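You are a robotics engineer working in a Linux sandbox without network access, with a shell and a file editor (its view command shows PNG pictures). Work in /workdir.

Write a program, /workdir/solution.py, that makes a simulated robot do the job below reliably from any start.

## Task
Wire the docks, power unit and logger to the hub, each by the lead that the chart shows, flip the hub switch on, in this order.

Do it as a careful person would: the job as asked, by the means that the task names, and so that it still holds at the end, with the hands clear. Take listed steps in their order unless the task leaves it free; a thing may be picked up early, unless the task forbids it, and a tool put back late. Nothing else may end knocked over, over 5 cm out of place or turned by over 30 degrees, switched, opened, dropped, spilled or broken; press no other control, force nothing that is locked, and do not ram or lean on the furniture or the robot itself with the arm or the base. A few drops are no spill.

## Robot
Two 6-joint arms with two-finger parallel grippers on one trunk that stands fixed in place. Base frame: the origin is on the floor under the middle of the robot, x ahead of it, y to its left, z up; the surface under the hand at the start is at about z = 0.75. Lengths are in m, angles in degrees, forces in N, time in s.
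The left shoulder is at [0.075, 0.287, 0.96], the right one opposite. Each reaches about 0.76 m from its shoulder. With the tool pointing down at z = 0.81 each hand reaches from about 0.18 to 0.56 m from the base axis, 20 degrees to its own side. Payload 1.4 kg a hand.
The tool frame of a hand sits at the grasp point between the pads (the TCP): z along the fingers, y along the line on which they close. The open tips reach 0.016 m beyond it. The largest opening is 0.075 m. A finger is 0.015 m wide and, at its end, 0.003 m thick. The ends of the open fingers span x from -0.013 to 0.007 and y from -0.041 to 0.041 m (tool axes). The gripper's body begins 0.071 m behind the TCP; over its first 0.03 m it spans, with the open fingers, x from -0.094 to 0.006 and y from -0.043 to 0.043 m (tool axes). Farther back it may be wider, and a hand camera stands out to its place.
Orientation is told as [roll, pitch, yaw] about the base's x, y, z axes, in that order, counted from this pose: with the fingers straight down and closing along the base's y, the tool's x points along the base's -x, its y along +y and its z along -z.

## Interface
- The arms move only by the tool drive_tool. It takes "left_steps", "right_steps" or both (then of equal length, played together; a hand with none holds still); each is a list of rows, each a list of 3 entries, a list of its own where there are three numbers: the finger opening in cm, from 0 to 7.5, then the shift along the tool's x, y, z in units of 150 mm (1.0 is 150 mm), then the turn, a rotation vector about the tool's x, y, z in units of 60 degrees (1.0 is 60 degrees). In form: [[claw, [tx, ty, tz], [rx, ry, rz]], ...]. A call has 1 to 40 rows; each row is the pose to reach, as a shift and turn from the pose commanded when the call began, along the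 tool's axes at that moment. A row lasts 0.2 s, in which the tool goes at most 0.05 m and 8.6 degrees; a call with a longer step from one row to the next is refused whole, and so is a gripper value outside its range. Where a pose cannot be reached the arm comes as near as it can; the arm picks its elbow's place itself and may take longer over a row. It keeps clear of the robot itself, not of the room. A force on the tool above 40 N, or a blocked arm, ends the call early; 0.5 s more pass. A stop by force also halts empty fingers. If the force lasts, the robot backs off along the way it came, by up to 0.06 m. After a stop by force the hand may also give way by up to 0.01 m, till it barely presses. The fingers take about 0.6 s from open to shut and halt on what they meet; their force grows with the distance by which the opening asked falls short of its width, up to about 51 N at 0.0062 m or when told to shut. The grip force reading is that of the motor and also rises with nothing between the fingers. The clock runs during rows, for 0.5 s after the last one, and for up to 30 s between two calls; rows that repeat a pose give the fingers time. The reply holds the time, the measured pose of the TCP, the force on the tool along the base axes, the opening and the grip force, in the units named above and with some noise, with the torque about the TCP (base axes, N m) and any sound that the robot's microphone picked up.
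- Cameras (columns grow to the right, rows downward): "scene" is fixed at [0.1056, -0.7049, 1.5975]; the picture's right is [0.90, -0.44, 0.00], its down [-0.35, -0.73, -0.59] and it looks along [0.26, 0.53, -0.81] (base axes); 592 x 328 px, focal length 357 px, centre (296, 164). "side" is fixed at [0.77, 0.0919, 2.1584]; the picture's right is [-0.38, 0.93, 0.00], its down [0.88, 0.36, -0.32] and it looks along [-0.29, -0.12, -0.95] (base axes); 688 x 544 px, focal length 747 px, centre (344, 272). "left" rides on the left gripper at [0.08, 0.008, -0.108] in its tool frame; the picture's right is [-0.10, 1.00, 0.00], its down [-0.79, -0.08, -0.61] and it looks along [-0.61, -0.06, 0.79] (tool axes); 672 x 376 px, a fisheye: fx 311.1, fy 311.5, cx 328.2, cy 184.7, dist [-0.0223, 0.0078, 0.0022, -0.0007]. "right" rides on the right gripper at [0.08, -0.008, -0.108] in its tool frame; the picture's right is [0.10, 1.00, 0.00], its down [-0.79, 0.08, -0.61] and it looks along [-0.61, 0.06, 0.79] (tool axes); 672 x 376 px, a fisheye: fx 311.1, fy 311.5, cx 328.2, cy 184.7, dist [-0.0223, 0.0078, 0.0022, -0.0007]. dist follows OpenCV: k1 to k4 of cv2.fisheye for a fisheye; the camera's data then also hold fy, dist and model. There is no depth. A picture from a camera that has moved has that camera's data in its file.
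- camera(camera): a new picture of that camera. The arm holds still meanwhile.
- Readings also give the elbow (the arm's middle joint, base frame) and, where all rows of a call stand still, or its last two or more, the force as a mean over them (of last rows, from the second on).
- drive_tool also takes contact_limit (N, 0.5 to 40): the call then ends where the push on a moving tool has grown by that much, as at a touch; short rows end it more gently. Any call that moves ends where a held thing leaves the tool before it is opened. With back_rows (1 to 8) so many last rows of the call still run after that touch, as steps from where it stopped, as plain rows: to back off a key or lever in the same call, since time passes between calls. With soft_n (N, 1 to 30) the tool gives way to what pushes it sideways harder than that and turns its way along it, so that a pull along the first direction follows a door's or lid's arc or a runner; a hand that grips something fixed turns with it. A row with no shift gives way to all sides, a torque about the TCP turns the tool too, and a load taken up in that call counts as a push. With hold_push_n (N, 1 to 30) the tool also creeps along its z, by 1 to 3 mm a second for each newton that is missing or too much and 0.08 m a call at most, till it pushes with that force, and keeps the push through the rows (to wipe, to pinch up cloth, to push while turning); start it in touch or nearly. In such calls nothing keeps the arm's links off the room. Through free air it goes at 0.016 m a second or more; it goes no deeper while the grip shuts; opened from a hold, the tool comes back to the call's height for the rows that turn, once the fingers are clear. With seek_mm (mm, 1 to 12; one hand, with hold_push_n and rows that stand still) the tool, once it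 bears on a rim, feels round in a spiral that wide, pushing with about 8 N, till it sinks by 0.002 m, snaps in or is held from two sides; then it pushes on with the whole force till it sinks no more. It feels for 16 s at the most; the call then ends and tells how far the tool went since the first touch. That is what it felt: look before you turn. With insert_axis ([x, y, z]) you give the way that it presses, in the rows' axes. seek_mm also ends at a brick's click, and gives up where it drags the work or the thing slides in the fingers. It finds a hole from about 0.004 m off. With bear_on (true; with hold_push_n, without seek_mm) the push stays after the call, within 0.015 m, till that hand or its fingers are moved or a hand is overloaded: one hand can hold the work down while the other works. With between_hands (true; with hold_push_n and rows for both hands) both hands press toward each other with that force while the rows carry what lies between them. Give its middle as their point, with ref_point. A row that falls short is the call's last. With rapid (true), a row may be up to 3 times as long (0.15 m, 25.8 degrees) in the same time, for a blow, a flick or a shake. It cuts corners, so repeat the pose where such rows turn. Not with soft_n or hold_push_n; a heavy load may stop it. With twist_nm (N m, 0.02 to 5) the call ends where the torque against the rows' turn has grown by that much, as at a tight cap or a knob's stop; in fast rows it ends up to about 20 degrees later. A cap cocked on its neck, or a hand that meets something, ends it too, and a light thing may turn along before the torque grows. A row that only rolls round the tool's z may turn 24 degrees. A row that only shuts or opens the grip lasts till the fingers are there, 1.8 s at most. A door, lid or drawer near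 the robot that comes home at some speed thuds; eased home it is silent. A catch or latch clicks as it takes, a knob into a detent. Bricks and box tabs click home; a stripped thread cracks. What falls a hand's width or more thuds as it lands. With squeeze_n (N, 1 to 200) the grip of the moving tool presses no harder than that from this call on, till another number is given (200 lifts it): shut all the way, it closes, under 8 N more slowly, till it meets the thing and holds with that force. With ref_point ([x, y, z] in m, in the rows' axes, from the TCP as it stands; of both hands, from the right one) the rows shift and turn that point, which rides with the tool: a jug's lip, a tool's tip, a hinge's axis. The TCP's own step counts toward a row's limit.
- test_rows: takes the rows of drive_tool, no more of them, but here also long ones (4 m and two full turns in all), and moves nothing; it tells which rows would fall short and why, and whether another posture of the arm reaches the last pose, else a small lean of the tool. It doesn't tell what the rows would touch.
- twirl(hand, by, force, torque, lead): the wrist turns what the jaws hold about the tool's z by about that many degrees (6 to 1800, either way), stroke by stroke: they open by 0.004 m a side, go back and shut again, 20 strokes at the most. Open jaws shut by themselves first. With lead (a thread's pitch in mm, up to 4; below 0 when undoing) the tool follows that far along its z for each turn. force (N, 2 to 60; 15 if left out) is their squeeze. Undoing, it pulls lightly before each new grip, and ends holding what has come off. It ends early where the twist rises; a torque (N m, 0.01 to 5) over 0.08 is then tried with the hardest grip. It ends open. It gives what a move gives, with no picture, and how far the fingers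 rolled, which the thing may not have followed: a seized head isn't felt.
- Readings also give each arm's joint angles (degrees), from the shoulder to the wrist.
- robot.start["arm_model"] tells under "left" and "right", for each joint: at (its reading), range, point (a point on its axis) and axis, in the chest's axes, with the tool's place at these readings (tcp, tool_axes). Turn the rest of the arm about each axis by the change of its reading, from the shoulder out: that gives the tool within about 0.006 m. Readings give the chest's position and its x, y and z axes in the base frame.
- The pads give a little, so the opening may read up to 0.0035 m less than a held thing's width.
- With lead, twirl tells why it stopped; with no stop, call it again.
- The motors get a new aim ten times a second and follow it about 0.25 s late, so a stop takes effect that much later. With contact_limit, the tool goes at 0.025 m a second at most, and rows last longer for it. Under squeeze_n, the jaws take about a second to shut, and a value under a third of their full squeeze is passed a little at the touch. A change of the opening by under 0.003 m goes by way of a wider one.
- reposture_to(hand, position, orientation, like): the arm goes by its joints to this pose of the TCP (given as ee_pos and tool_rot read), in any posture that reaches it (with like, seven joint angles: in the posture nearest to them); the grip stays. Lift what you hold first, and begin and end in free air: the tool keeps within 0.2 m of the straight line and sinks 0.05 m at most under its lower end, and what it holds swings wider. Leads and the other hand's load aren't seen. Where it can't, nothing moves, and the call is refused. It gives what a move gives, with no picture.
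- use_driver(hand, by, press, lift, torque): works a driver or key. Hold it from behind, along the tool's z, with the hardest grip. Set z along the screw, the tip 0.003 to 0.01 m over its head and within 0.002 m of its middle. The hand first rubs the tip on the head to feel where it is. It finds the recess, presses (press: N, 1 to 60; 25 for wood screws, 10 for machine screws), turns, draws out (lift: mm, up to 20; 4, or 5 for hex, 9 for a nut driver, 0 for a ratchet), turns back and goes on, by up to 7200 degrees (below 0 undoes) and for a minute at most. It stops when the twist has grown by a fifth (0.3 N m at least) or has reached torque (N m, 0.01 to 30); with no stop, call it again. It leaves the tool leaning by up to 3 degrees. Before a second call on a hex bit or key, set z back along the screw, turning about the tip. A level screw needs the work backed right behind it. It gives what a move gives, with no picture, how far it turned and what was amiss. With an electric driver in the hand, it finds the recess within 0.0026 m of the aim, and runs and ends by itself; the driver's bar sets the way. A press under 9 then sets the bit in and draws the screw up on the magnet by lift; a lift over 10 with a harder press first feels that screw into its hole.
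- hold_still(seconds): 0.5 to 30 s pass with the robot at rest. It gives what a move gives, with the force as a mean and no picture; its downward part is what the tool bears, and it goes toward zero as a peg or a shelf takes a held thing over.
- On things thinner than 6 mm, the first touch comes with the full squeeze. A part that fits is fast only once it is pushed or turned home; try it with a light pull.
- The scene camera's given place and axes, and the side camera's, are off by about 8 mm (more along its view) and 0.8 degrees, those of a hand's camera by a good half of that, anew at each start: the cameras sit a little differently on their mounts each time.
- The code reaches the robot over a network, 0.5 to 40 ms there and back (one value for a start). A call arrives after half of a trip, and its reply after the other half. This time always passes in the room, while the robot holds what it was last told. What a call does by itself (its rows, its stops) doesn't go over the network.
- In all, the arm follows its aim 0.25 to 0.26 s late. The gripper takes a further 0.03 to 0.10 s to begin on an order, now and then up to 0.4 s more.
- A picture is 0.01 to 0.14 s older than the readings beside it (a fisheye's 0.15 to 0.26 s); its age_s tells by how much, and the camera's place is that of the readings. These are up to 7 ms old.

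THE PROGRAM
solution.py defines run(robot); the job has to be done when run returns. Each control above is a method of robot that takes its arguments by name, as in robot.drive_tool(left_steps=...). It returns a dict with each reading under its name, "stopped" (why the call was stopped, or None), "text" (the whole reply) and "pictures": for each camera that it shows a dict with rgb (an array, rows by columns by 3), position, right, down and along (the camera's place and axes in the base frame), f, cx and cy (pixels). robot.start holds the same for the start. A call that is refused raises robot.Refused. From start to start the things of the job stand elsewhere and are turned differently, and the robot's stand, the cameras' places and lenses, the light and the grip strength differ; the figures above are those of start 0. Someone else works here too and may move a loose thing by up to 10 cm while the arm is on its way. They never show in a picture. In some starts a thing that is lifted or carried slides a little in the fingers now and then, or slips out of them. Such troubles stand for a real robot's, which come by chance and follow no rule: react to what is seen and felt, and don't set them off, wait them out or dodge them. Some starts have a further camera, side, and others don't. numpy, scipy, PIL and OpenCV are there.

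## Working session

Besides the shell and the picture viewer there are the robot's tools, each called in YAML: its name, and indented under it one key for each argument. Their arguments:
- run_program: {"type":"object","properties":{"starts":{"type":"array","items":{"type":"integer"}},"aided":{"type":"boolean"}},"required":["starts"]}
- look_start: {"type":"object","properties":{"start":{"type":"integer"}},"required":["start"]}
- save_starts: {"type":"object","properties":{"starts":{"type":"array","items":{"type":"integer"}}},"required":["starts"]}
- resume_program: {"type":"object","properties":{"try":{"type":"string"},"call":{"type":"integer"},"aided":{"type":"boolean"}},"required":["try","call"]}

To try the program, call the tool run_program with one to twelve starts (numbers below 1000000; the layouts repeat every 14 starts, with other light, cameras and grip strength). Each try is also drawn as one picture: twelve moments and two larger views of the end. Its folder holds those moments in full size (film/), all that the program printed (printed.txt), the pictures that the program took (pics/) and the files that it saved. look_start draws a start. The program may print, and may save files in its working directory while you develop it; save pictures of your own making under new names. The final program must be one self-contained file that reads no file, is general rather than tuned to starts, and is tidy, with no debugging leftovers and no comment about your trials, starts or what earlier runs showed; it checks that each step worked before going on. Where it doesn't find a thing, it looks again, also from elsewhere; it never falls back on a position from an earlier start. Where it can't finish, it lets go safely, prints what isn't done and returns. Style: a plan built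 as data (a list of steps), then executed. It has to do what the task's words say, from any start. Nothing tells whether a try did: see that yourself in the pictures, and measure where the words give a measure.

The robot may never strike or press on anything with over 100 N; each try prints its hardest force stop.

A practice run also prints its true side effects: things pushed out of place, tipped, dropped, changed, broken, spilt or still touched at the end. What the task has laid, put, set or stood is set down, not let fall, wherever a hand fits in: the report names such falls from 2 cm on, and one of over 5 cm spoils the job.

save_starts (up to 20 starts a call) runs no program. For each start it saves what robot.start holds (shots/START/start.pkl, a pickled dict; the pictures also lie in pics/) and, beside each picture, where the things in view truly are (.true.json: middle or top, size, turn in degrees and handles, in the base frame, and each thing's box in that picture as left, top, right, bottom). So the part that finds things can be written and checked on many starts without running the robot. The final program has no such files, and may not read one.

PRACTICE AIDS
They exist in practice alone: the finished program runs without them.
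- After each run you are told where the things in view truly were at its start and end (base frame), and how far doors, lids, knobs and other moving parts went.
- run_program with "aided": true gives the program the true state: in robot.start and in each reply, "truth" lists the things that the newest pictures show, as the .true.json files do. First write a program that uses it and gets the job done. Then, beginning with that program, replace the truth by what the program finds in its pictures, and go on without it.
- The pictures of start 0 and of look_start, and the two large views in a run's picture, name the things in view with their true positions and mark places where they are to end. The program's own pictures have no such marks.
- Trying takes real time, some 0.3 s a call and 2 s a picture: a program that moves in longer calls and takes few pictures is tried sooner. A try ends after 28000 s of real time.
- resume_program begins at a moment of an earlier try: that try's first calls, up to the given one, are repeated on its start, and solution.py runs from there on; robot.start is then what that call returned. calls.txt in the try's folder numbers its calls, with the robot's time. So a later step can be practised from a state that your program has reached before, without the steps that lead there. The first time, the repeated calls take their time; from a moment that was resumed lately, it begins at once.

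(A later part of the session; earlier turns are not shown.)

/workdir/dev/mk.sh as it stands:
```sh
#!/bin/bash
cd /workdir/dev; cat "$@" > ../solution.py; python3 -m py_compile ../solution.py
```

View /workdir/view/a.png

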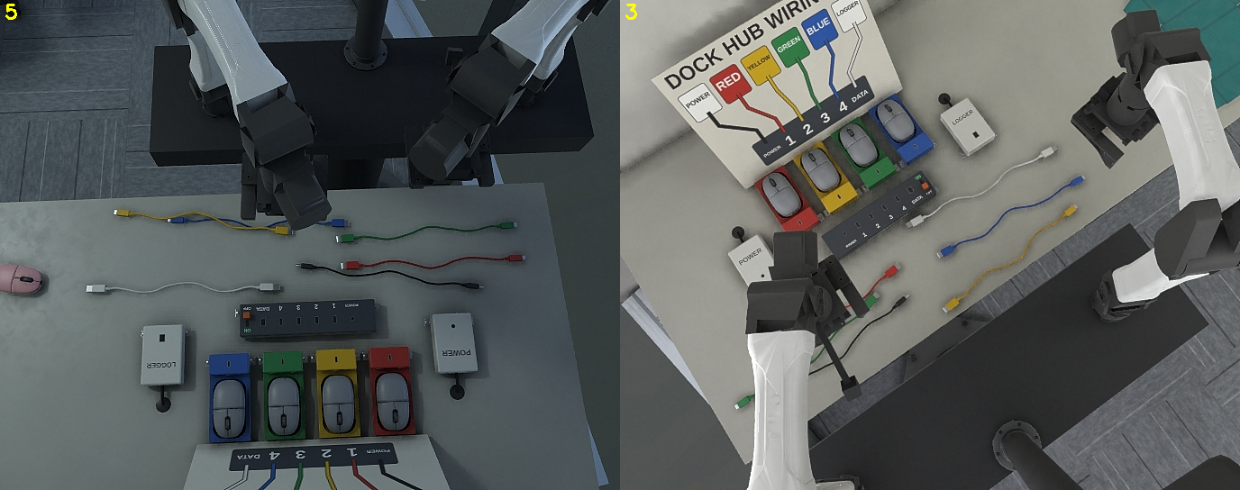

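```bash
cd /workdir && ls -la src dev bak && wc -l src/*.py && cat src/mk.sh && cat src/a_geom.py src/b_picture.py
```

```text
bak:
total 12
drwxr-xr-x  3 agent agent 4096 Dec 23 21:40 .
drwxr-xr-x 12 agent agent 4096 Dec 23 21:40 ..
drwxr-xr-x  2 agent agent 4096 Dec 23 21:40 src_0

dev:
total 872568
drwxr-xr-x  2 agent agent      4096 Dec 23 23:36 .
drwxr-xr-x 12 agent agent      4096 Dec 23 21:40 ..
-rw-r--r--  1 agent agent     89924 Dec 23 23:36 _all.py
-rw-r--r--  1 agent agent      3277 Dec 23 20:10 base.py
-rw-r--r--  1 agent agent      1828 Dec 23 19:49 e1.py
-rw-r--r--  1 agent agent      1388 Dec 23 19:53 e2.py
-rw-r--r--  1 agent agent       970 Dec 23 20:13 e3.py
-rw-r--r--  1 agent agent       322 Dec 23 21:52 ed.py
-rw-r--r--  1 agent agent     11879 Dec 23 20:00 fit.py
-rw-r--r--  1 agent agent 114853926 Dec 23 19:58 geo.pkl
-rw-r--r--  1 agent agent 217381667 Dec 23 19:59 geo2.pkl
-rw-r--r--  1 agent agent 273360178 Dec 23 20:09 geo3.pkl
-rw-r--r--  1 agent agent 273397721 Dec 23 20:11 geo4.pkl
-rw-r--r--  1 agent agent       800 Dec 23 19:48 kin.py
-rw-r--r--  1 agent agent      1209 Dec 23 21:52 lib.py
-rw-r--r--  1 agent agent   1010816 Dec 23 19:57 mask_left.npy
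-rw-r--r--  1 agent agent   1010816 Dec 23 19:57 mask_right.npy
-rwxr-xr-x  1 agent agent        93 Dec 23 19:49 mk.sh
-rw-r--r--  1 agent agent       768 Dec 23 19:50 mont.py
-rw-r--r--  1 agent agent       705 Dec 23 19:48 ortho.py
-rw-r--r--  1 agent agent   3973539 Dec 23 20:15 orthos.pkl
-rw-r--r--  1 agent agent       471 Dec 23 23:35 pick.py
-rw-r--r--  1 agent agent      1187 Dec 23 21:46 sh.py
-rw-r--r--  1 agent agent     18401 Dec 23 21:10 state0.pkl
-rw-r--r--  1 agent agent     18401 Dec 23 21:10 state1.pkl
-rw-r--r--  1 agent agent     18401 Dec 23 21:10 state2.pkl
-rw-r--r--  1 agent agent     29773 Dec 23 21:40 state3.pkl
-rw-r--r--  1 agent agent     18401 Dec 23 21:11 state4.pkl
-rw-r--r--  1 agent agent       678 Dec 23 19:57 t1.py
-rw-r--r--  1 agent agent      2146 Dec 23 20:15 t10.py
-rw-r--r--  1 agent agent      2178 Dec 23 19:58 t2.py
-rw-r--r--  1 agent agent      1901 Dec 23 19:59 t3.py
-rw-r--r--  1 agent agent       361 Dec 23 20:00 t4.py
-rw-r--r--  1 agent agent      3244 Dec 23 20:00 t5.py
-rw-r--r--  1 agent agent      2068 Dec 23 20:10 t6.py
-rw-r--r--  1 agent agent      2230 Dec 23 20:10 t7.py
-rw-r--r--  1 agent agent      2856 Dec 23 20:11 t8.py
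-rw-r--r--  1 agent agent      1334 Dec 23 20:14 t9.py
-rw-r--r--  1 agent agent   8088818 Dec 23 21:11 tips.pkl
-rw-r--r--  1 agent agent       441 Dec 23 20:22 u1.py
-rw-r--r--  1 agent agent       793 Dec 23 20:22 u2.py
-rw-r--r--  1 agent agent       892 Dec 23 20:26 u3.py
-rw-r--r--  1 agent agent       312 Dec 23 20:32 u4.py
-rw-r--r--  1 agent agent       919 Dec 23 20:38 u5.py
-rw-r--r--  1 agent agent       906 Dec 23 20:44 u6.py
-rw-r--r--  1 agent agent      1012 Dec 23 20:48 u7.py
-rw-r--r--  1 agent agent       874 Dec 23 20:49 u8.py
-rw-r--r--  1 agent agent       663 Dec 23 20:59 u9.py
-rw-r--r--  1 agent agent      1338 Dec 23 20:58 v1.py
-rw-r--r--  1 agent agent      1223 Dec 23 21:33 v10.py
-rw-r--r--  1 agent agent       643 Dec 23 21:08 v2.py
-rw-r--r--  1 agent agent       804 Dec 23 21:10 v3.py
-rw-r--r--  1 agent agent       972 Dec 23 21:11 v4.py
-rw-r--r--  1 agent agent       832 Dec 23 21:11 v5.py
-rw-r--r--  1 agent agent       735 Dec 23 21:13 v6.py
-rw-r--r--  1 agent agent      1562 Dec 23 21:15 v7.py
-rw-r--r--  1 agent agent      1031 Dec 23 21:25 v8.py
-rw-r--r--  1 agent agent       641 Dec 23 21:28 v9.py
-rw-r--r--  1 agent agent      1007 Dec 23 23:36 w1.py
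-rw-r--r--  1 agent agent      1951 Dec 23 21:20 x1.py
-rw-r--r--  1 agent agent      1130 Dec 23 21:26 x2.py
-rw-r--r--  1 agent agent       954 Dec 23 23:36 x3.py
-rw-r--r--  1 agent agent       913 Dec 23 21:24 xc.py

src:
total 116
drwxr-xr-x  2 agent agent  4096 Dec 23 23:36 .
drwxr-xr-x 12 agent agent  4096 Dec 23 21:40 ..
-rw-r--r--  1 agent agent  6737 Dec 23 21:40 a_geom.py
-rw-r--r--  1 agent agent  6392 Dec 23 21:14 b_picture.py
-rw-r--r--  1 agent agent  6577 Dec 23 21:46 c_bench.py
-rw-r--r--  1 agent agent  9474 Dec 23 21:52 d_plug.py
-rw-r--r--  1 agent agent  5663 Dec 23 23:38 dbg.py
-rw-r--r--  1 agent agent 22066 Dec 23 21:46 e_arm.py
-rw-r--r--  1 agent agent 15415 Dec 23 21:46 f_plan.py
-rw-r--r--  1 agent agent 17799 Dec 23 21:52 g_job.py
-rwxr-xr-x  1 agent agent   211 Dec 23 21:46 mk.sh
  186 src/a_geom.py
  118 src/b_picture.py
  128 src/c_bench.py
  158 src/d_plug.py
   86 src/dbg.py
  429 src/e_arm.py
  248 src/f_plan.py
  329 src/g_job.py
 1682 total
#!/bin/bash
# mk.sh 'args of develop'
cd /workdir/src; (cat [a-z]_*.py dbg.py; echo "def run(robot):"; echo "    ${2:-pass}"; echo "    develop(robot,$1)") > ../solution.py; python3 -m py_compile ../solution.py
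from functools import lru_cache

import cv2
import numpy as np
from scipy.ndimage import maximum_filter, uniform_filter
from scipy.spatial import ConvexHull
from scipy.spatial.transform import Rotation

X, Y, Z = np.eye(3)
HANDS = ("left", "right")
SIDE = {"left": 1, "right": -1}
OTHER = {"left": "right", "right": "left"}
RANDOM = np.random.default_rng(0)


class Trouble(Exception):
    """A step did not work."""


# ---------------------------------------------------------------- geometry

def norm(v):
    return np.sqrt(np.einsum("...i,...i", v, v))


def dot(a, b):
    return np.einsum("...i,...i", a, b)


def unit(v):
    v = np.asarray(v, float)
    return v / np.maximum(norm(v), 1e-12)[..., None]


def spin(vector):
    """The rotation matrix of one rotation vector, or of many."""
    vector = np.asarray(vector, float)
    if vector.ndim == 1:
        return cv2.Rodrigues(vector)[0]
    return Rotation.from_rotvec(vector.reshape(-1, 3)).as_matrix().reshape(vector.shape + (3,))


def about(axis, degrees):
    return spin(np.radians(degrees)[..., None] * axis)


def rotvec(matrix):
    return Rotation.from_matrix(matrix).as_rotvec()


def degrees_between(a, b):
    return np.degrees(np.arccos(np.clip(dot(unit(a), unit(b)), -1, 1)))


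class Pose:
    """A rigid placement, or a list of them: origin p, and the axes as the columns of R."""

    def __init__(self, p=(0, 0, 0), R=np.eye(3)):
        p, R = np.asarray(p, float), np.asarray(R, float)
        shape = np.broadcast_shapes(p.shape[:-1], R.shape[:-2])
        self.p, self.R = np.broadcast_to(p, shape + (3,)), np.broadcast_to(R, shape + (3, 3))
        self.x, self.y, self.z = (self.R[..., k] for k in range(3))

    @staticmethod
    def from_axes(p, x, z):
        z = unit(z)
        x = unit(x - dot(x, z)[..., None] * z)
        return Pose(p, np.stack([x, np.cross(z, x), z], -1))

    @staticmethod
    def join(poses):
        return Pose(np.concatenate([a.p.reshape(-1, 3) for a in poses]),
                    np.concatenate([a.R.reshape(-1, 3, 3) for a in poses]))

    def __getitem__(self, index):
        return Pose(self.p[index], self.R[index])

    def __len__(self):
        return len(self.p)

    def __matmul__(self, other):
        if isinstance(other, Pose):
            return Pose(self.p + (self.R @ other.p[..., None])[..., 0], self.R @ other.R)
        other = np.asarray(other, float)
        return other @ self.R.swapaxes(-1, -2) + (self.p if other.ndim == 1 else self.p[..., None, :])

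    def inv(self):
        back = self.R.swapaxes(-1, -2)
        return Pose(-(back @ self.p[..., None])[..., 0], back)

    def shifted(self, offset):
        return Pose(self.p + offset, self.R)

    def backed(self, distance):
        return self.shifted(-np.asarray(distance)[..., None] * self.z)

    def turned(self, turn, point):
        """Turned about one of its own points; the turn is in the outer axes."""
        return Pose(self @ point - turn @ self.R @ point, turn @ self.R)

    def angle_to(self, other):
        return np.degrees(np.arccos(np.clip(((self.R * other.R).sum((-1, -2)) - 1) / 2, -1, 1)))

    def nudged(self, twist):
        return Pose(self.p + twist[..., :3], spin(twist[..., 3:]) @ self.R)

    def minus(self, other):
        return np.concatenate([self.p - other.p, rotvec(self.R @ other.R.swapaxes(-1, -2))], -1)


def anneal(score, doubt, rounds=12, count=300, first=None):
    """The vector near zero, by the covariance doubt, with the best score; and that score.

    score takes many vectors, and how far the search has come, from 0 to 1.
    """
    prior, spread = np.linalg.inv(doubt), doubt
    middle = top = np.zeros(len(doubt))
    for k in range(rounds):
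        tries = RANDOM.multivariate_normal(middle, spread, count if k else first or count, check_valid="ignore")
        tries[:2] = middle, top
        scores = score(tries, k / (rounds - 1)) - 0.5 * dot(tries @ prior, tries)
        best = tries[np.argsort(-scores)[:count // 7]]
        top = best[0]
        best = best[np.sort(np.argsort(dot((best - top) @ prior, best - top))[:count // 10])]
        weights = np.linspace(1, 0.1, len(best))
        middle = weights @ best / weights.sum()
        spread = 0.2 * spread * (k > 0 or not first) + (weights * (best - top).T) @ (best - top) / weights.sum()
    return top, float(scores.max())


DOWN = np.diag([-1.0, 1.0, -1.0])


def tool_axes(yaw, lean):
    """Fingers down, then leaned to point toward the heading yaw."""
    return about(Z, yaw) @ about(Y, -lean) @ DOWN


def box_corners(low, high):
    return np.array([[x, y, z] for x in (low[0], high[0]) for y in (low[1], high[1])
                     for z in (low[2], high[2])], float)


class Solid:
    """A convex body: its faces as planes, and points along its edges."""

    def __init__(self, corners, spacing=0.02):
        hull = ConvexHull(corners)
        self.planes = np.unique(hull.equations.round(6), axis=0)
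        ends = {tuple(sorted(face[[k, k - 1]])) for face in hull.simplices for k in range(3)}
        runs = [np.linspace(a, b, int(norm(a - b) / spacing) + 2) for a, b in hull.points[list(ends)]]
        self.points = np.unique(np.concatenate(runs).round(5), axis=0)

    def distance(self, points):
        planes = self.planes.astype(points.dtype)
        return (planes[:, :3] @ points.reshape(-1, 3).T + planes[:, 3:]).max(0).reshape(points.shape[:-1])

    def hit(self, origin, rays, margin=0.0):
        """How far each ray runs before it enters the body."""
        slope = rays @ self.planes[:, :3].T.astype(rays.dtype) + 1e-9
        reach = (margin - self.planes[:, :3] @ origin - self.planes[:, 3]).astype(rays.dtype) / slope
        enter, leave = np.where(slope < 0, reach, -9).max(-1), np.where(slope > 0, reach, 9).min(-1)
        return np.where((leave > enter) & (enter > 0), enter, 9)


@lru_cache(None)
def box_solid(*box):
    return Solid(box_corners(box[:3], box[3:]))


def box_distance(points, boxes):
    """From each point to the nearest of these upright boxes, each given by two corners."""
    flat = points.reshape(-1, 3).T.astype(np.float32, order="C")
    nearest = np.full(flat.shape[1], 9, np.float32)
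    for box in boxes.astype(np.float32)[..., None]:
        out = np.maximum(box[:3] - flat, flat - box[3:])
        np.minimum(nearest, np.sqrt((np.maximum(out, 0) ** 2).sum(0)) + np.minimum(out.max(0), 0), out=nearest)
    return nearest.reshape(points.shape[:-1])


def ball_distance(points, middles, radii):
    """From each point to the nearest of these balls."""
    squares = dot(points, points)[..., None] - 2 * points @ middles.swapaxes(-1, -2) + dot(middles, middles)[..., None, :]
    return (np.sqrt(np.maximum(squares, 0)) - radii).min(-1)


# ---------------------------------------------------------------- pictures

PAINT = {"table": (125, 125, 118), "red": (150, 30, 30), "yellow": (180, 140, 25), "green": (25, 100, 45),
         "blue": (30, 60, 150), "white": (170, 170, 165), "black": (44, 46, 54)}


def hues(log_rgb):
    """Red against green, yellow against blue, and lightness."""
    r, g, b = np.moveaxis(log_rgb, -1, 0)
    return np.stack([r - g, (r + g) / 2 - b, 0.2 * (r + g + b)], -1).astype(np.float32)


TINT = {name: hues(np.log(np.array(rgb) + 12.0) - np.log(np.array(PAINT["table"]) + 12.0))
        for name, rgb in PAINT.items()}


class Picture:
    """A picture with its lens; pose is the camera's place in the frame worked in."""

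    def __init__(self, data):
        self.rgb = np.asarray(data["rgb"])
        axes = np.column_stack([data["right"], data["down"], data["along"]])
        self.given = self.pose = Pose(data["position"], Rotation.from_matrix(axes).as_matrix())
        self.focal = np.array([data["f"], data.get("fy", data["f"])], float)
        self.centre = np.array([data["cx"], data["cy"]], float)
        self.dist = data.get("dist")
        self.log = cv2.GaussianBlur(np.log(self.rgb.astype(np.float32) + 12), (0, 0), 0.7)
        height, width = self.rgb.shape[:2]
        grid = np.stack(np.meshgrid(np.arange(0, width, 2), np.arange(0, height, 2)), -1)
        self.rays = (self.ray(grid) @ self.pose.R).astype(np.float32)
        inside = ((grid > 2) & (grid < [width - 4, height - 4])).all(-1) & (self.rays[..., 2] > 0.53)
        self.depth = np.where(inside, 9, 0).astype(np.float32)
        self.behind = {colour: ~inside for colour in PAINT}
        self.likeness = lru_cache(None)(self.colour_likeness)
        self.tool = None

    def bend(self, angle):
        a2, k = angle * angle, self.dist
        return 1 + a2 * (k[0] + a2 * (k[1] + a2 * (k[2] + a2 * k[3])))

    def project(self, points, pose=None):
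        pose = self.pose if pose is None else pose
        d = (np.asarray(points) - pose.p) @ pose.R
        if self.dist is None:
            return self.centre + self.focal * d[..., :2] / np.maximum(d[..., 2:], 1e-3)
        radius = np.maximum(norm(d[..., :2]), 1e-9)
        angle = np.arctan2(radius, d[..., 2])
        scale = angle * self.bend(np.minimum(angle, 1.4)) / radius
        return self.centre + self.focal * d[..., :2] * scale[..., None]

    def ray(self, pixels):
        m = (np.asarray(pixels, float) - self.centre) / self.focal
        if self.dist is None:
            return unit(np.concatenate([m, np.ones_like(m[..., :1])], -1)) @ self.pose.R.T
        bent = angle = np.maximum(norm(m), 1e-9)[..., None]
        for _ in range(4):
            angle = bent / self.bend(angle)
        return np.concatenate([m / bent * np.sin(angle), np.cos(angle)], -1) @ self.pose.R.T

    def sample(self, pixels, image=None):
        image = self.log if image is None else image
        flat = pixels.reshape(-1, 2).astype(np.float32)
        grid = np.pad(flat, ((0, 256 - len(flat) % 256), (0, 0))).reshape(-1, 256, 2)
        out = cv2.remap(image, grid, None, cv2.INTER_LINEAR, borderMode=cv2.BORDER_REPLICATE)
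        return out.reshape((-1,) + image.shape[2:])[:len(flat)].reshape(pixels.shape[:-1] + image.shape[2:])

    def sees(self, pixels, distance=5.0):
        """Whether the view through these pixels is free for that distance."""
        column, row = np.moveaxis(np.rint(pixels / 2).astype(int), -1, 0)
        return self.depth[row.clip(0, len(self.depth) - 1), column.clip(0, self.depth.shape[1] - 1)] > distance

    def cover(self, solid, place, colours, margin=0.0):
        """Notes that a solid of these colours stands in the view."""
        camera = place.inv() @ self.pose
        pixels = self.project(solid.points, camera)
        low = np.clip(pixels.min(0) / 2 - 12, 0, 9999).astype(int)
        high = np.clip(pixels.max(0) / 2 + 12, 0, 9999).astype(int)
        window = np.s_[low[1]:high[1], low[0]:high[0]]
        depth = solid.hit(camera.p, self.rays[window] @ camera.R.T.astype(np.float32), margin)
        self.depth[window] = np.minimum(self.depth[window], depth)
        for colour in colours:
            self.behind[colour][window] |= depth < 9

    def colour_likeness(self, colour):
        """For each pixel, from 0 to 1: how much it looks like a lead of this colour."""
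        tones = hues(self.log)
        rays = self.rays @ self.pose.R.T
        spot = self.pose.p + rays * self.pose.p[2] / np.maximum(-rays[..., 2:], 1e-3)
        free = self.depth > 5
        table = free & (np.abs(spot[..., 0]) < 0.25) & (np.abs(spot[..., 1]) < 0.5)
        level = np.median(tones[::2, ::2][table if table.sum() > 500 else self.depth > 0], 0)
        plain = np.where(free, tones[::2, ::2, 2], level[2])[::2, ::2]
        plain = cv2.medianBlur(np.clip(128 + 150 * (plain - level[2]), 0, 255).astype(np.uint8), 23)
        light = tones[..., 2] - level[2] - (cv2.resize(plain, tones.shape[1::-1]) - 128.0) / 150
        chroma = tones[..., :2] - level[:2]
        if colour == "black":
            like = -light / 0.3 - 0.4 - 3 * np.maximum(norm(chroma) - 0.25, 0)
        elif colour == "white":
            like = light / 0.12 - 0.1 - 5 * np.maximum(norm(chroma) - 0.15, 0)
        else:
            tint = TINT[colour][:2] / norm(TINT[colour][:2]) ** 2
            like = 2 * chroma @ tint - 2.5 * np.abs(chroma @ [tint[1], -tint[0]]) - 0.15
        return np.clip(like, 0, 1).astype(np.float32)

    def edge_offsets(self, pixels, normals, reach):
        """How far along its normal each run of pixels lies from an edge, and how clear that is."""
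        steps = np.arange(-reach - 1, reach + 1.1, 0.5)
        profile = self.sample(pixels[:, None] + steps[:, None, None] * normals[:, None, None]).mean(2)
        slope, steps = norm(profile[:, 2:] - profile[:, :-2]), steps[1:-1]
        peaks = np.zeros_like(slope)
        peaks[:, 1:-1] = slope[:, 1:-1] * (slope[:, 1:-1] >= np.maximum(slope[:, 2:], slope[:, :-2]))
        best = (np.minimum(peaks, 0.3) * np.exp(-(steps / reach) ** 2)).argmax(1).clip(1, len(steps) - 2)
        rows = np.arange(len(best))
        before, top, after = (slope[rows, best + k] for k in (-1, 0, 1))
        between = np.clip(0.5 * (before - after) / np.minimum(before - 2 * top + after, -1e-6), -1, 1)
        return steps[best] + 0.5 * between, peaks[rows, best]
```

```bash
cd /workdir && cat src/c_bench.py
```

```text
# ---------------------------------------------------------------- the devices
# The bench frame lies on the table under the middle of the hub's row of sockets, with x
# toward the docks. The devices are screwed down in one set; where it stands is found by sight.

WORK_AREA = np.array([0.46, -0.07, 0.75])  # in the base frame: the search for the bench begins here
BEVEL = 0.0015
DOCK_Y = {"red": 0.15, "yellow": 0.05, "green": -0.05, "blue": -0.15}
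UNIT_Y = {"power unit": 0.2755, "logger": -0.2755}
PORT_Y = {"POWER": 0.085, "1": 0.051, "2": 0.017, "3": -0.017, "4": -0.051, "DATA": -0.085}
HUB_TOP, DEVICE_TOP = 0.0267, 0.0255
HOUSINGS = np.array([[-0.0375, -0.1297, 0, 0.0239, 0.1297, HUB_TOP]]
                    + [[0.0554, y - 0.037, 0, 0.0935, y + 0.037, DEVICE_TOP] for y in DOCK_Y.values()]
                    + [[-0.0033, y - 0.038, 0, 0.1054, y + 0.038, DEVICE_TOP] for y in UNIT_Y.values()])
MICE = np.array([[0.097, y - 0.037, 0, 0.212, y + 0.037, 0.045] for y in DOCK_Y.values()])
DEVICES = np.vstack([HOUSINGS, MICE])
SOCKETS = {**{name: np.array([0, y, HUB_TOP]) for name, y in PORT_Y.items()},
           **{name + " dock": np.array([0.0755, y, DEVICE_TOP]) for name, y in DOCK_Y.items()},
           **{name: np.array([0.0225, y, DEVICE_TOP]) for name, y in UNIT_Y.items()}}
HOUSING_PAINT = ["black", *DOCK_Y, "white", "white"]
KNOB = np.array([-0.018, -0.122, 0, 0.012, -0.108, 0.041])
CHART = np.array([0.21, -0.22, 0, 0.4, 0.22, 0.3])
SHADE = np.array([-0.042, -0.135, 0, 0.06, 0.135, 0.001]), np.array([0.03, -0.19, 0, 0.21, 0.19, 0.001])
FIXTURES = np.vstack([DEVICES, KNOB, CHART, *SHADE])
FIXTURE_PAINT = ([[paint] for paint in HOUSING_PAINT] + [[paint, "white", "black"] for paint in DOCK_Y]
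                 + [["red", "yellow"], list(PAINT), ["black"], ["black"]])


def housing_edges():
    """Short pieces of the housings' edges: middle, half length, both faces' normals, weight."""
    pieces = []

    def add(start, end, first, second, weight):
        start, end = (np.array(p) - BEVEL * (first + second) for p in (start, end))
        trim = 0.004 * unit(end - start)
        start, end = start + trim, end - trim
        count = max(1, round(norm(end - start) / 0.018))
        for k in range(count):
            step = (end - start) / count
            pieces.append([*(start + step * (k + 0.5)), *step / 2, *first, *second, weight])

    for (x0, y0, _, x1, y1, top), paint in zip(HOUSINGS, HOUSING_PAINT):
        add((x0, y0, 0), (x0, y1, 0), -Z, -X, 0.3)
        for x, ahead in ((x0, -X), (x1, X)):
            add((x, y0, top), (x, y1, top), Z, ahead, 1)
        for y, aside in ((y0, -Y), (y1, Y)):
            add((x0, y, top), (x1, y, top), Z, aside, 1)
            add((x0, y, 0), (x0, y, top), aside, -X, 1)
            if paint not in DOCK_Y:
                add((x1, y, 0), (x1, y, top), aside, X, 1)
    return np.array(pieces)


EDGES = housing_edges()


def hidden(points, eye, boxes):
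    """Which points these boxes hide from the eye."""
    ray = (eye - points)[:, None] + 1e-9
    a, b = (boxes[:, :3] + 0.002 - points[:, None]) / ray, (boxes[:, 3:] - 0.002 - points[:, None]) / ray
    enter, leave = np.minimum(a, b).max(-1), np.maximum(a, b).min(-1)
    return ((leave > enter) & (leave > 0)).any(1)


def visible_edges(picture):
    middle, half, first, second = np.split(EDGES[:, :12], 4, 1)
    view = unit(picture.pose.p - middle)
    facing = np.column_stack([(view * first).sum(1), (view * second).sum(1)])
    crease = facing.min(1) > 0
    out = unit(np.cross(half, view))
    out *= np.sign((out * (first + second)).sum(1))[:, None]
    out[crease] = unit(first + second)[crease]
    points = middle + BEVEL * out
    runs = picture.project(points[:, None] + half[:, None] * np.linspace(-0.8, 0.8, 7)[:, None])
    along = runs[:, -1] - runs[:, 0]
    keep = ((facing.max(1) > 0) & (np.abs(facing).min(1) > 0.12) & ~hidden(points, picture.pose.p, DEVICES)
            & (norm(along) > 3) & picture.sees(runs, norm(points - picture.pose.p)[:, None]).all(1))
    weight = EDGES[:, 12] * np.where(crease, 0.6, 1)
    return points[keep], runs[keep], unit(along[keep] @ [[0, 1], [-1, 0]]), weight[keep]


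def fit_camera(picture, guess, doubt, reaches):
    """Moves the camera until the housings' edges fall on the picture's.

    guess and doubt are its pose and covariance beforehand. Returns how many pieces agree, what
    share of those in view they are, and the information matrix of what was seen.
    """
    prior = np.linalg.inv(doubt)
    for reach in reaches:
        points, runs, normals, weight = visible_edges(picture)
        if len(points) < 8:
            return 0, 0.0, np.zeros((6, 6))
        offsets, strength = picture.edge_offsets(runs, normals, reach)
        found = runs[:, 3] + normals * offsets[:, None]
        weight = weight * np.minimum(strength / 0.12, 1) * (strength > 0.04)

        def misfit(pose):
            return ((picture.project(points, pose) - found) * normals).sum(1)

        for scale in np.array([0.6, 0.6, 0.3, 0.3]) * reach:
            miss = misfit(picture.pose)
            moved = picture.pose.nudged(1e-5 * np.eye(6)).inv() @ points
            slope = (dot(picture.project(moved, Pose()) - found, normals) - miss).T / 1e-5
            w = weight / (scale * (1 + (miss / scale) ** 2)) ** 2
            information = slope.T @ (slope * w[:, None])
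            pull = slope.T @ (w * miss) + prior @ picture.pose.minus(guess)
            picture.pose = picture.pose.nudged(-np.linalg.solve(information + prior, pull))
    agree = int(((np.abs(misfit(picture.pose)) < 0.8) & (weight > 0)).sum())
    return agree, agree / len(points), information


def match_bench(picture, doubt):
    """Moves the camera until the housings' tops fall on their colours; returns how well they do."""
    shares = np.array([[a, b, 1] for a in (0.1, 0.5, 0.9) for b in np.linspace(0.05, 0.95, 6)])
    points = (HOUSINGS[:, None, :3] + shares * (HOUSINGS[:, None, 3:] - HOUSINGS[:, None, :3])).reshape(-1, 3)
    tints = np.repeat([TINT[paint] for paint in HOUSING_PAINT], len(shares), 0)
    tones = hues(picture.log)
    tones -= np.median(tones[::2, ::2][picture.depth > 5], 0)

    def score(twists, _):
        pixels = picture.project(picture.pose.nudged(twists).inv() @ points, Pose())
        match = np.minimum(dot(picture.sample(pixels, tones), tints) / dot(tints, tints), 0.8) - 0.3
        return 3 * (match * picture.sees(pixels)).sum(-1)

    twist, best = anneal(score, doubt, 14, first=20000)
    picture.pose = picture.pose.nudged(twist)
    return best
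```

```bash
cd /workdir && cat src/d_plug.py
```

```text
# ---------------------------------------------------------------- the plugs
# A plug's frame lies in the face of its body from which the metal end stands out. z points
# to the tip, x along the wide side.

BODY = 0.025
MIDDLE = np.array([0, 0, -BODY / 2])
CORD_END = np.array([0, 0, -0.035])
CORD = 0.29
END_FOR_END = Pose(2 * MIDDLE, about(Y, 180))


def prism_edges(width, thickness, bevel, z0, z1, taper=1.0):
    """The edges of a bevelled bar: both ends, and the normals of the faces on the left and right."""
    x, y = width / 2, thickness / 2
    ring = np.array([[x, y - bevel, 0], [x - bevel, y, 0], [bevel - x, y, 0], [-x, y - bevel, 0]])
    ring, after = np.vstack([ring, -ring]), np.roll(np.arange(8), -1)
    low, high = taper * ring + z0 * Z, ring + z1 * Z
    faces, caps = unit(np.cross(low[after] - low, high - low)), np.tile(Z, (8, 1))
    return np.concatenate([np.stack(edges, 1) for edges in ((low[after], high[after], faces, faces[after]),
                                                            (high, high[after], caps, faces),
                                                            (low, low[after], faces, -caps))])


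class Plug:
    """A kind of plug: width, thickness and bevel of its body and its metal end, and that end's length."""

    def __init__(self, name, body, metal, length):
        self.name, self.size, self.tip, self.round = name, np.array(body[:2]), length * Z, body[0] == body[1]
        parts = [prism_edges(*body, -BODY, 0), prism_edges(0.007, 0.007, 0.002, CORD_END[2], -BODY, 0.65),
                 prism_edges(*metal, 0, length)]
        self.edges, self.part = np.concatenate(parts), np.repeat([0, 1, 2], 24)
        self.corners, self.ends = np.unique(self.edges[:, :2].reshape(-1, 3).round(6), axis=0, return_inverse=True)
        self.crease = (np.abs(self.edges[:, 2:, 1]).max(1) > 0.9) & (self.part == 0) & (not self.round)
        self.body = np.array([[*-self.size / 2, -BODY], [*self.size / 2, 0]])
        self.metal = np.array([[x * metal[0], 0, z * length] for x in (-0.3, 0, 0.3) for z in (0.2, 0.4, 0.6, 0.85)])


USB_A = Plug("USB-A", (0.0158, 0.0086, 0.0007), (0.012, 0.0045, 0.0003), 0.0095)
USB_C = Plug("USB-C", (0.0127, 0.008, 0.0006), (0.0085, 0.0028, 0.0008), 0.007)
USB_B = Plug("USB-B", (0.0147, 0.012, 0.0008), (0.012, 0.008, 0.0003), 0.012)
BARREL = Plug("barrel", (0.0107, 0.0107, 0.0031), (0.0053, 0.0053, 0.0015), 0.010)


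class View:
    """A picture made ready to judge poses of a plug near a place, in the frame that origin is the pose of."""

    def __init__(self, picture, colour, place, origin=Pose(), slack=0.0007):
        self.picture, self.camera = picture, origin.inv() @ picture.pose
        self.distance = norm(place - self.camera.p)
        scale = picture.focal[0] / self.distance
        self.slack = slack * scale
        behind, covered = (cv2.resize(mask.astype(np.uint8), picture.log.shape[1::-1], interpolation=cv2.INTER_NEAREST) > 0
                           for mask in (picture.behind[colour], picture.depth < self.distance + 0.01))
        like = picture.likeness(colour) - 0.5
        block = np.ones((int(0.012 * scale) * 2 + 3,) * 2, np.uint8)
        behind |= cv2.morphologyEx((like > -0.2).astype(np.uint8), cv2.MORPH_OPEN, block) > 0
        known = ~np.where(like > 0, behind, covered)
        self.like = like * known
        self.weight, self.vivid = 0.1 if colour == "white" else 0.2, colour in DOCK_Y
        amounts = np.dstack([self.like, known, np.ones_like(like)])
        self.sums = (np.cumsum(amounts, 1) - amounts / 2).astype(np.float32)
        self.layers = np.dstack([picture.log, ~covered]).astype(np.float32)

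    def evidence(self, plug, poses, shifts=0.0, blur=1.0):
        """For each pose: the lead's colour in the outline, the outline's area, sharp edges, and all edges in view."""
        seen = self.camera.inv() @ poses
        eye = seen.inv().p
        corners, metal = ((self.picture.project(seen @ points, Pose()) + shifts).astype(np.float32)
                          for points in (plug.corners, plug.metal))
        left, right = (eye @ plug.edges[:, k].T > dot(plug.edges[:, 0], plug.edges[:, k]) for k in (2, 3))
        pose, edge = np.nonzero(((left != right) | left & plug.crease) & (seen.p[:, 2:] > 0.08))
        start = corners[pose, plug.ends[2 * edge]]
        run, outline = corners[pose, plug.ends[2 * edge + 1]] - start, right[pose, edge] * 1.0 - left[pose, edge]
        pixels = start[:, None] + run[:, None] * np.linspace(0.1, 0.9, 5, dtype=np.float32)[:, None]

        def total(amount):
            return np.bincount(pose, amount, len(poses))

        inside, plastic = outline * run[:, 1] * self.picture.sample(pixels, self.sums).mean(1).T, plug.part[edge] < 2
        crossings = (plug.body[:, None, None] - plug.metal) / (eye[:, None] - plug.metal + 1e-9)
        enter, leave = crossings.min(0).max(-1), crossings.max(0).min(-1)
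        before, behind, like = (leave > enter) & (enter < 0), (leave > enter) & (enter > 0), self.picture.sample(metal, self.like)
        stray = (before * like + self.vivid * ~behind * np.maximum(like, 0)).mean(1) * total(inside[2] * ~plastic)
        aside = (blur * unit(run)[:, None, ::-1] * [1, -1]).astype(np.float32)
        one, two = (self.picture.sample(pixels + s * aside, self.layers) for s in (1, -1))
        free = one[..., 3] * two[..., 3]
        contrast = norm(np.einsum("nkc,nk->nc", (one - two)[..., :3], free)) / (free.sum(1) + 0.1)
        shown = np.where(outline != 0, 1, 0.4) * np.where(plastic, 1, 1 - behind.mean(1)[pose])
        length = shown * norm(run) * free.mean(1)
        return (total(inside[0] * plastic) - stray, total(inside[1] * plastic),
                total(length * contrast / (contrast + 0.2 * blur)), total(length))

    def score(self, plug, poses, shifts=0.0, blur=1.0):
        colour, _, sharp, length = self.evidence(plug, poses, shifts, blur)
        return self.weight * colour + 0.6 * (sharp - 0.3 * length)

    def agreement(self, plug, pose):
        """How well the colour fills the outline, from -1 to 1, and how sharp the edges are, from 0 to 1."""
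        shifts = 0.5 * np.stack(np.meshgrid(range(-4, 5), range(-4, 5)), -1).reshape(-1, 1, 2)
        poses = pose.shifted(np.zeros((len(shifts), 3)))
        best = self.score(plug, poses, shifts).argmax()
        colour, area, sharp, length = (amount[best] for amount in self.evidence(plug, poses, shifts))
        return 2 * colour / max(area, 30), sharp / max(length, 30)


def fit_plug(plug, views, guess, spread, extra=lambda poses: 0, rounds=14, count=250):
    """The plug's pose near the guess, and its score.

    spread is the doubt of the body's middle along the plug's axes, and about them in degrees.
    """
    def poses(v):
        turn = spin(v[..., 3:6])
        return guess @ Pose(v[..., :3] + MIDDLE - turn @ MIDDLE, turn)

    def score(v, progress):
        tried = poses(v)
        return extra(tried) + sum(view.score(plug, tried, v[:, None, 6 + 2 * k:8 + 2 * k], max(1, 2.5 - 2.5 * progress))
                                  for k, view in enumerate(views))

    turns = np.radians(spread[3:]) * [1, 1, 0.01 if plug.round else 1]
    spread = np.concatenate([spread[:3], turns, np.repeat([view.slack for view in views], 2)])
    best, points = anneal(score, np.diag(spread ** 2), rounds, count, 3 * count)
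    return poses(best), points


def resting(plug):
    """A score for lying on the table, most likely flat."""
    def score(poses):
        low = (poses @ plug.corners)[..., 2].min(-1)
        tipped = np.hypot(poses.z[:, 2], poses.x[:, 2] * (not plug.round))
        return 8 * np.exp(-(tipped / 0.1) ** 2 - (low / 0.002) ** 2) - (np.minimum(low, 0) / 0.001) ** 2 - 2 * np.tanh(low / 0.01)
    return score


def search_plugs(plug, colour, pictures, allowed, most):
    """Plugs of this colour in pictures from above, the likeliest first, each as score and pose."""
    yaws, heights = np.meshgrid(np.arange(0, 360, 20), [plug.size[1] / 2, 0.016, 0.032, 0.05, 0.075, 0.105])
    turns = about(Z, yaws.ravel()) @ about(X, np.where(heights.ravel() > 0.01, 112, 90))
    views = [View(picture, colour, picture.pose.p * [1, 1, 0.1], slack=0.0012) for picture in pictures]
    seeds = []
    for view, picture in zip(views, pictures):
        blobs = uniform_filter(np.maximum(view.like, 0), 7) - uniform_filter(picture.likeness(colour), 25) / 2
        rows, columns = np.nonzero((blobs == maximum_filter(blobs, 15)) & (blobs > 0.03))
        rays = picture.ray(np.column_stack([columns, rows])[np.argsort(-blobs[rows, columns])])
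        spots = picture.pose.p + rays[:, None] * ((picture.pose.p[2] - heights.ravel()) / np.maximum(-rays[:, 2:], 0.01))[..., None]
        for spot in spots[allowed(spots).any(1)][:12]:
            poses = Pose(spot - turns @ MIDDLE, turns)[allowed(spot)]
            scores = resting(plug)(poses) + sum(view.score(plug, poses, blur=2) for view in views)
            seeds.append((scores.max(), poses[scores.argmax()]))
    found = []
    for _, seed in sorted(seeds, key=lambda s: -s[0]):
        if len(found) < most and all(norm(seed @ MIDDLE - pose @ MIDDLE) > 0.015 for _, pose in found):
            fits = [fit_plug(plug, views, start, [0.003, 0.004, 0.003, 12, 12, 20], resting(plug), 9, 150)[::-1]
                    for start in (seed, seed @ END_FOR_END)]
            found.append(max(fits, key=lambda fit: fit[0]))
    return sorted(found, key=lambda fit: -fit[0])
```

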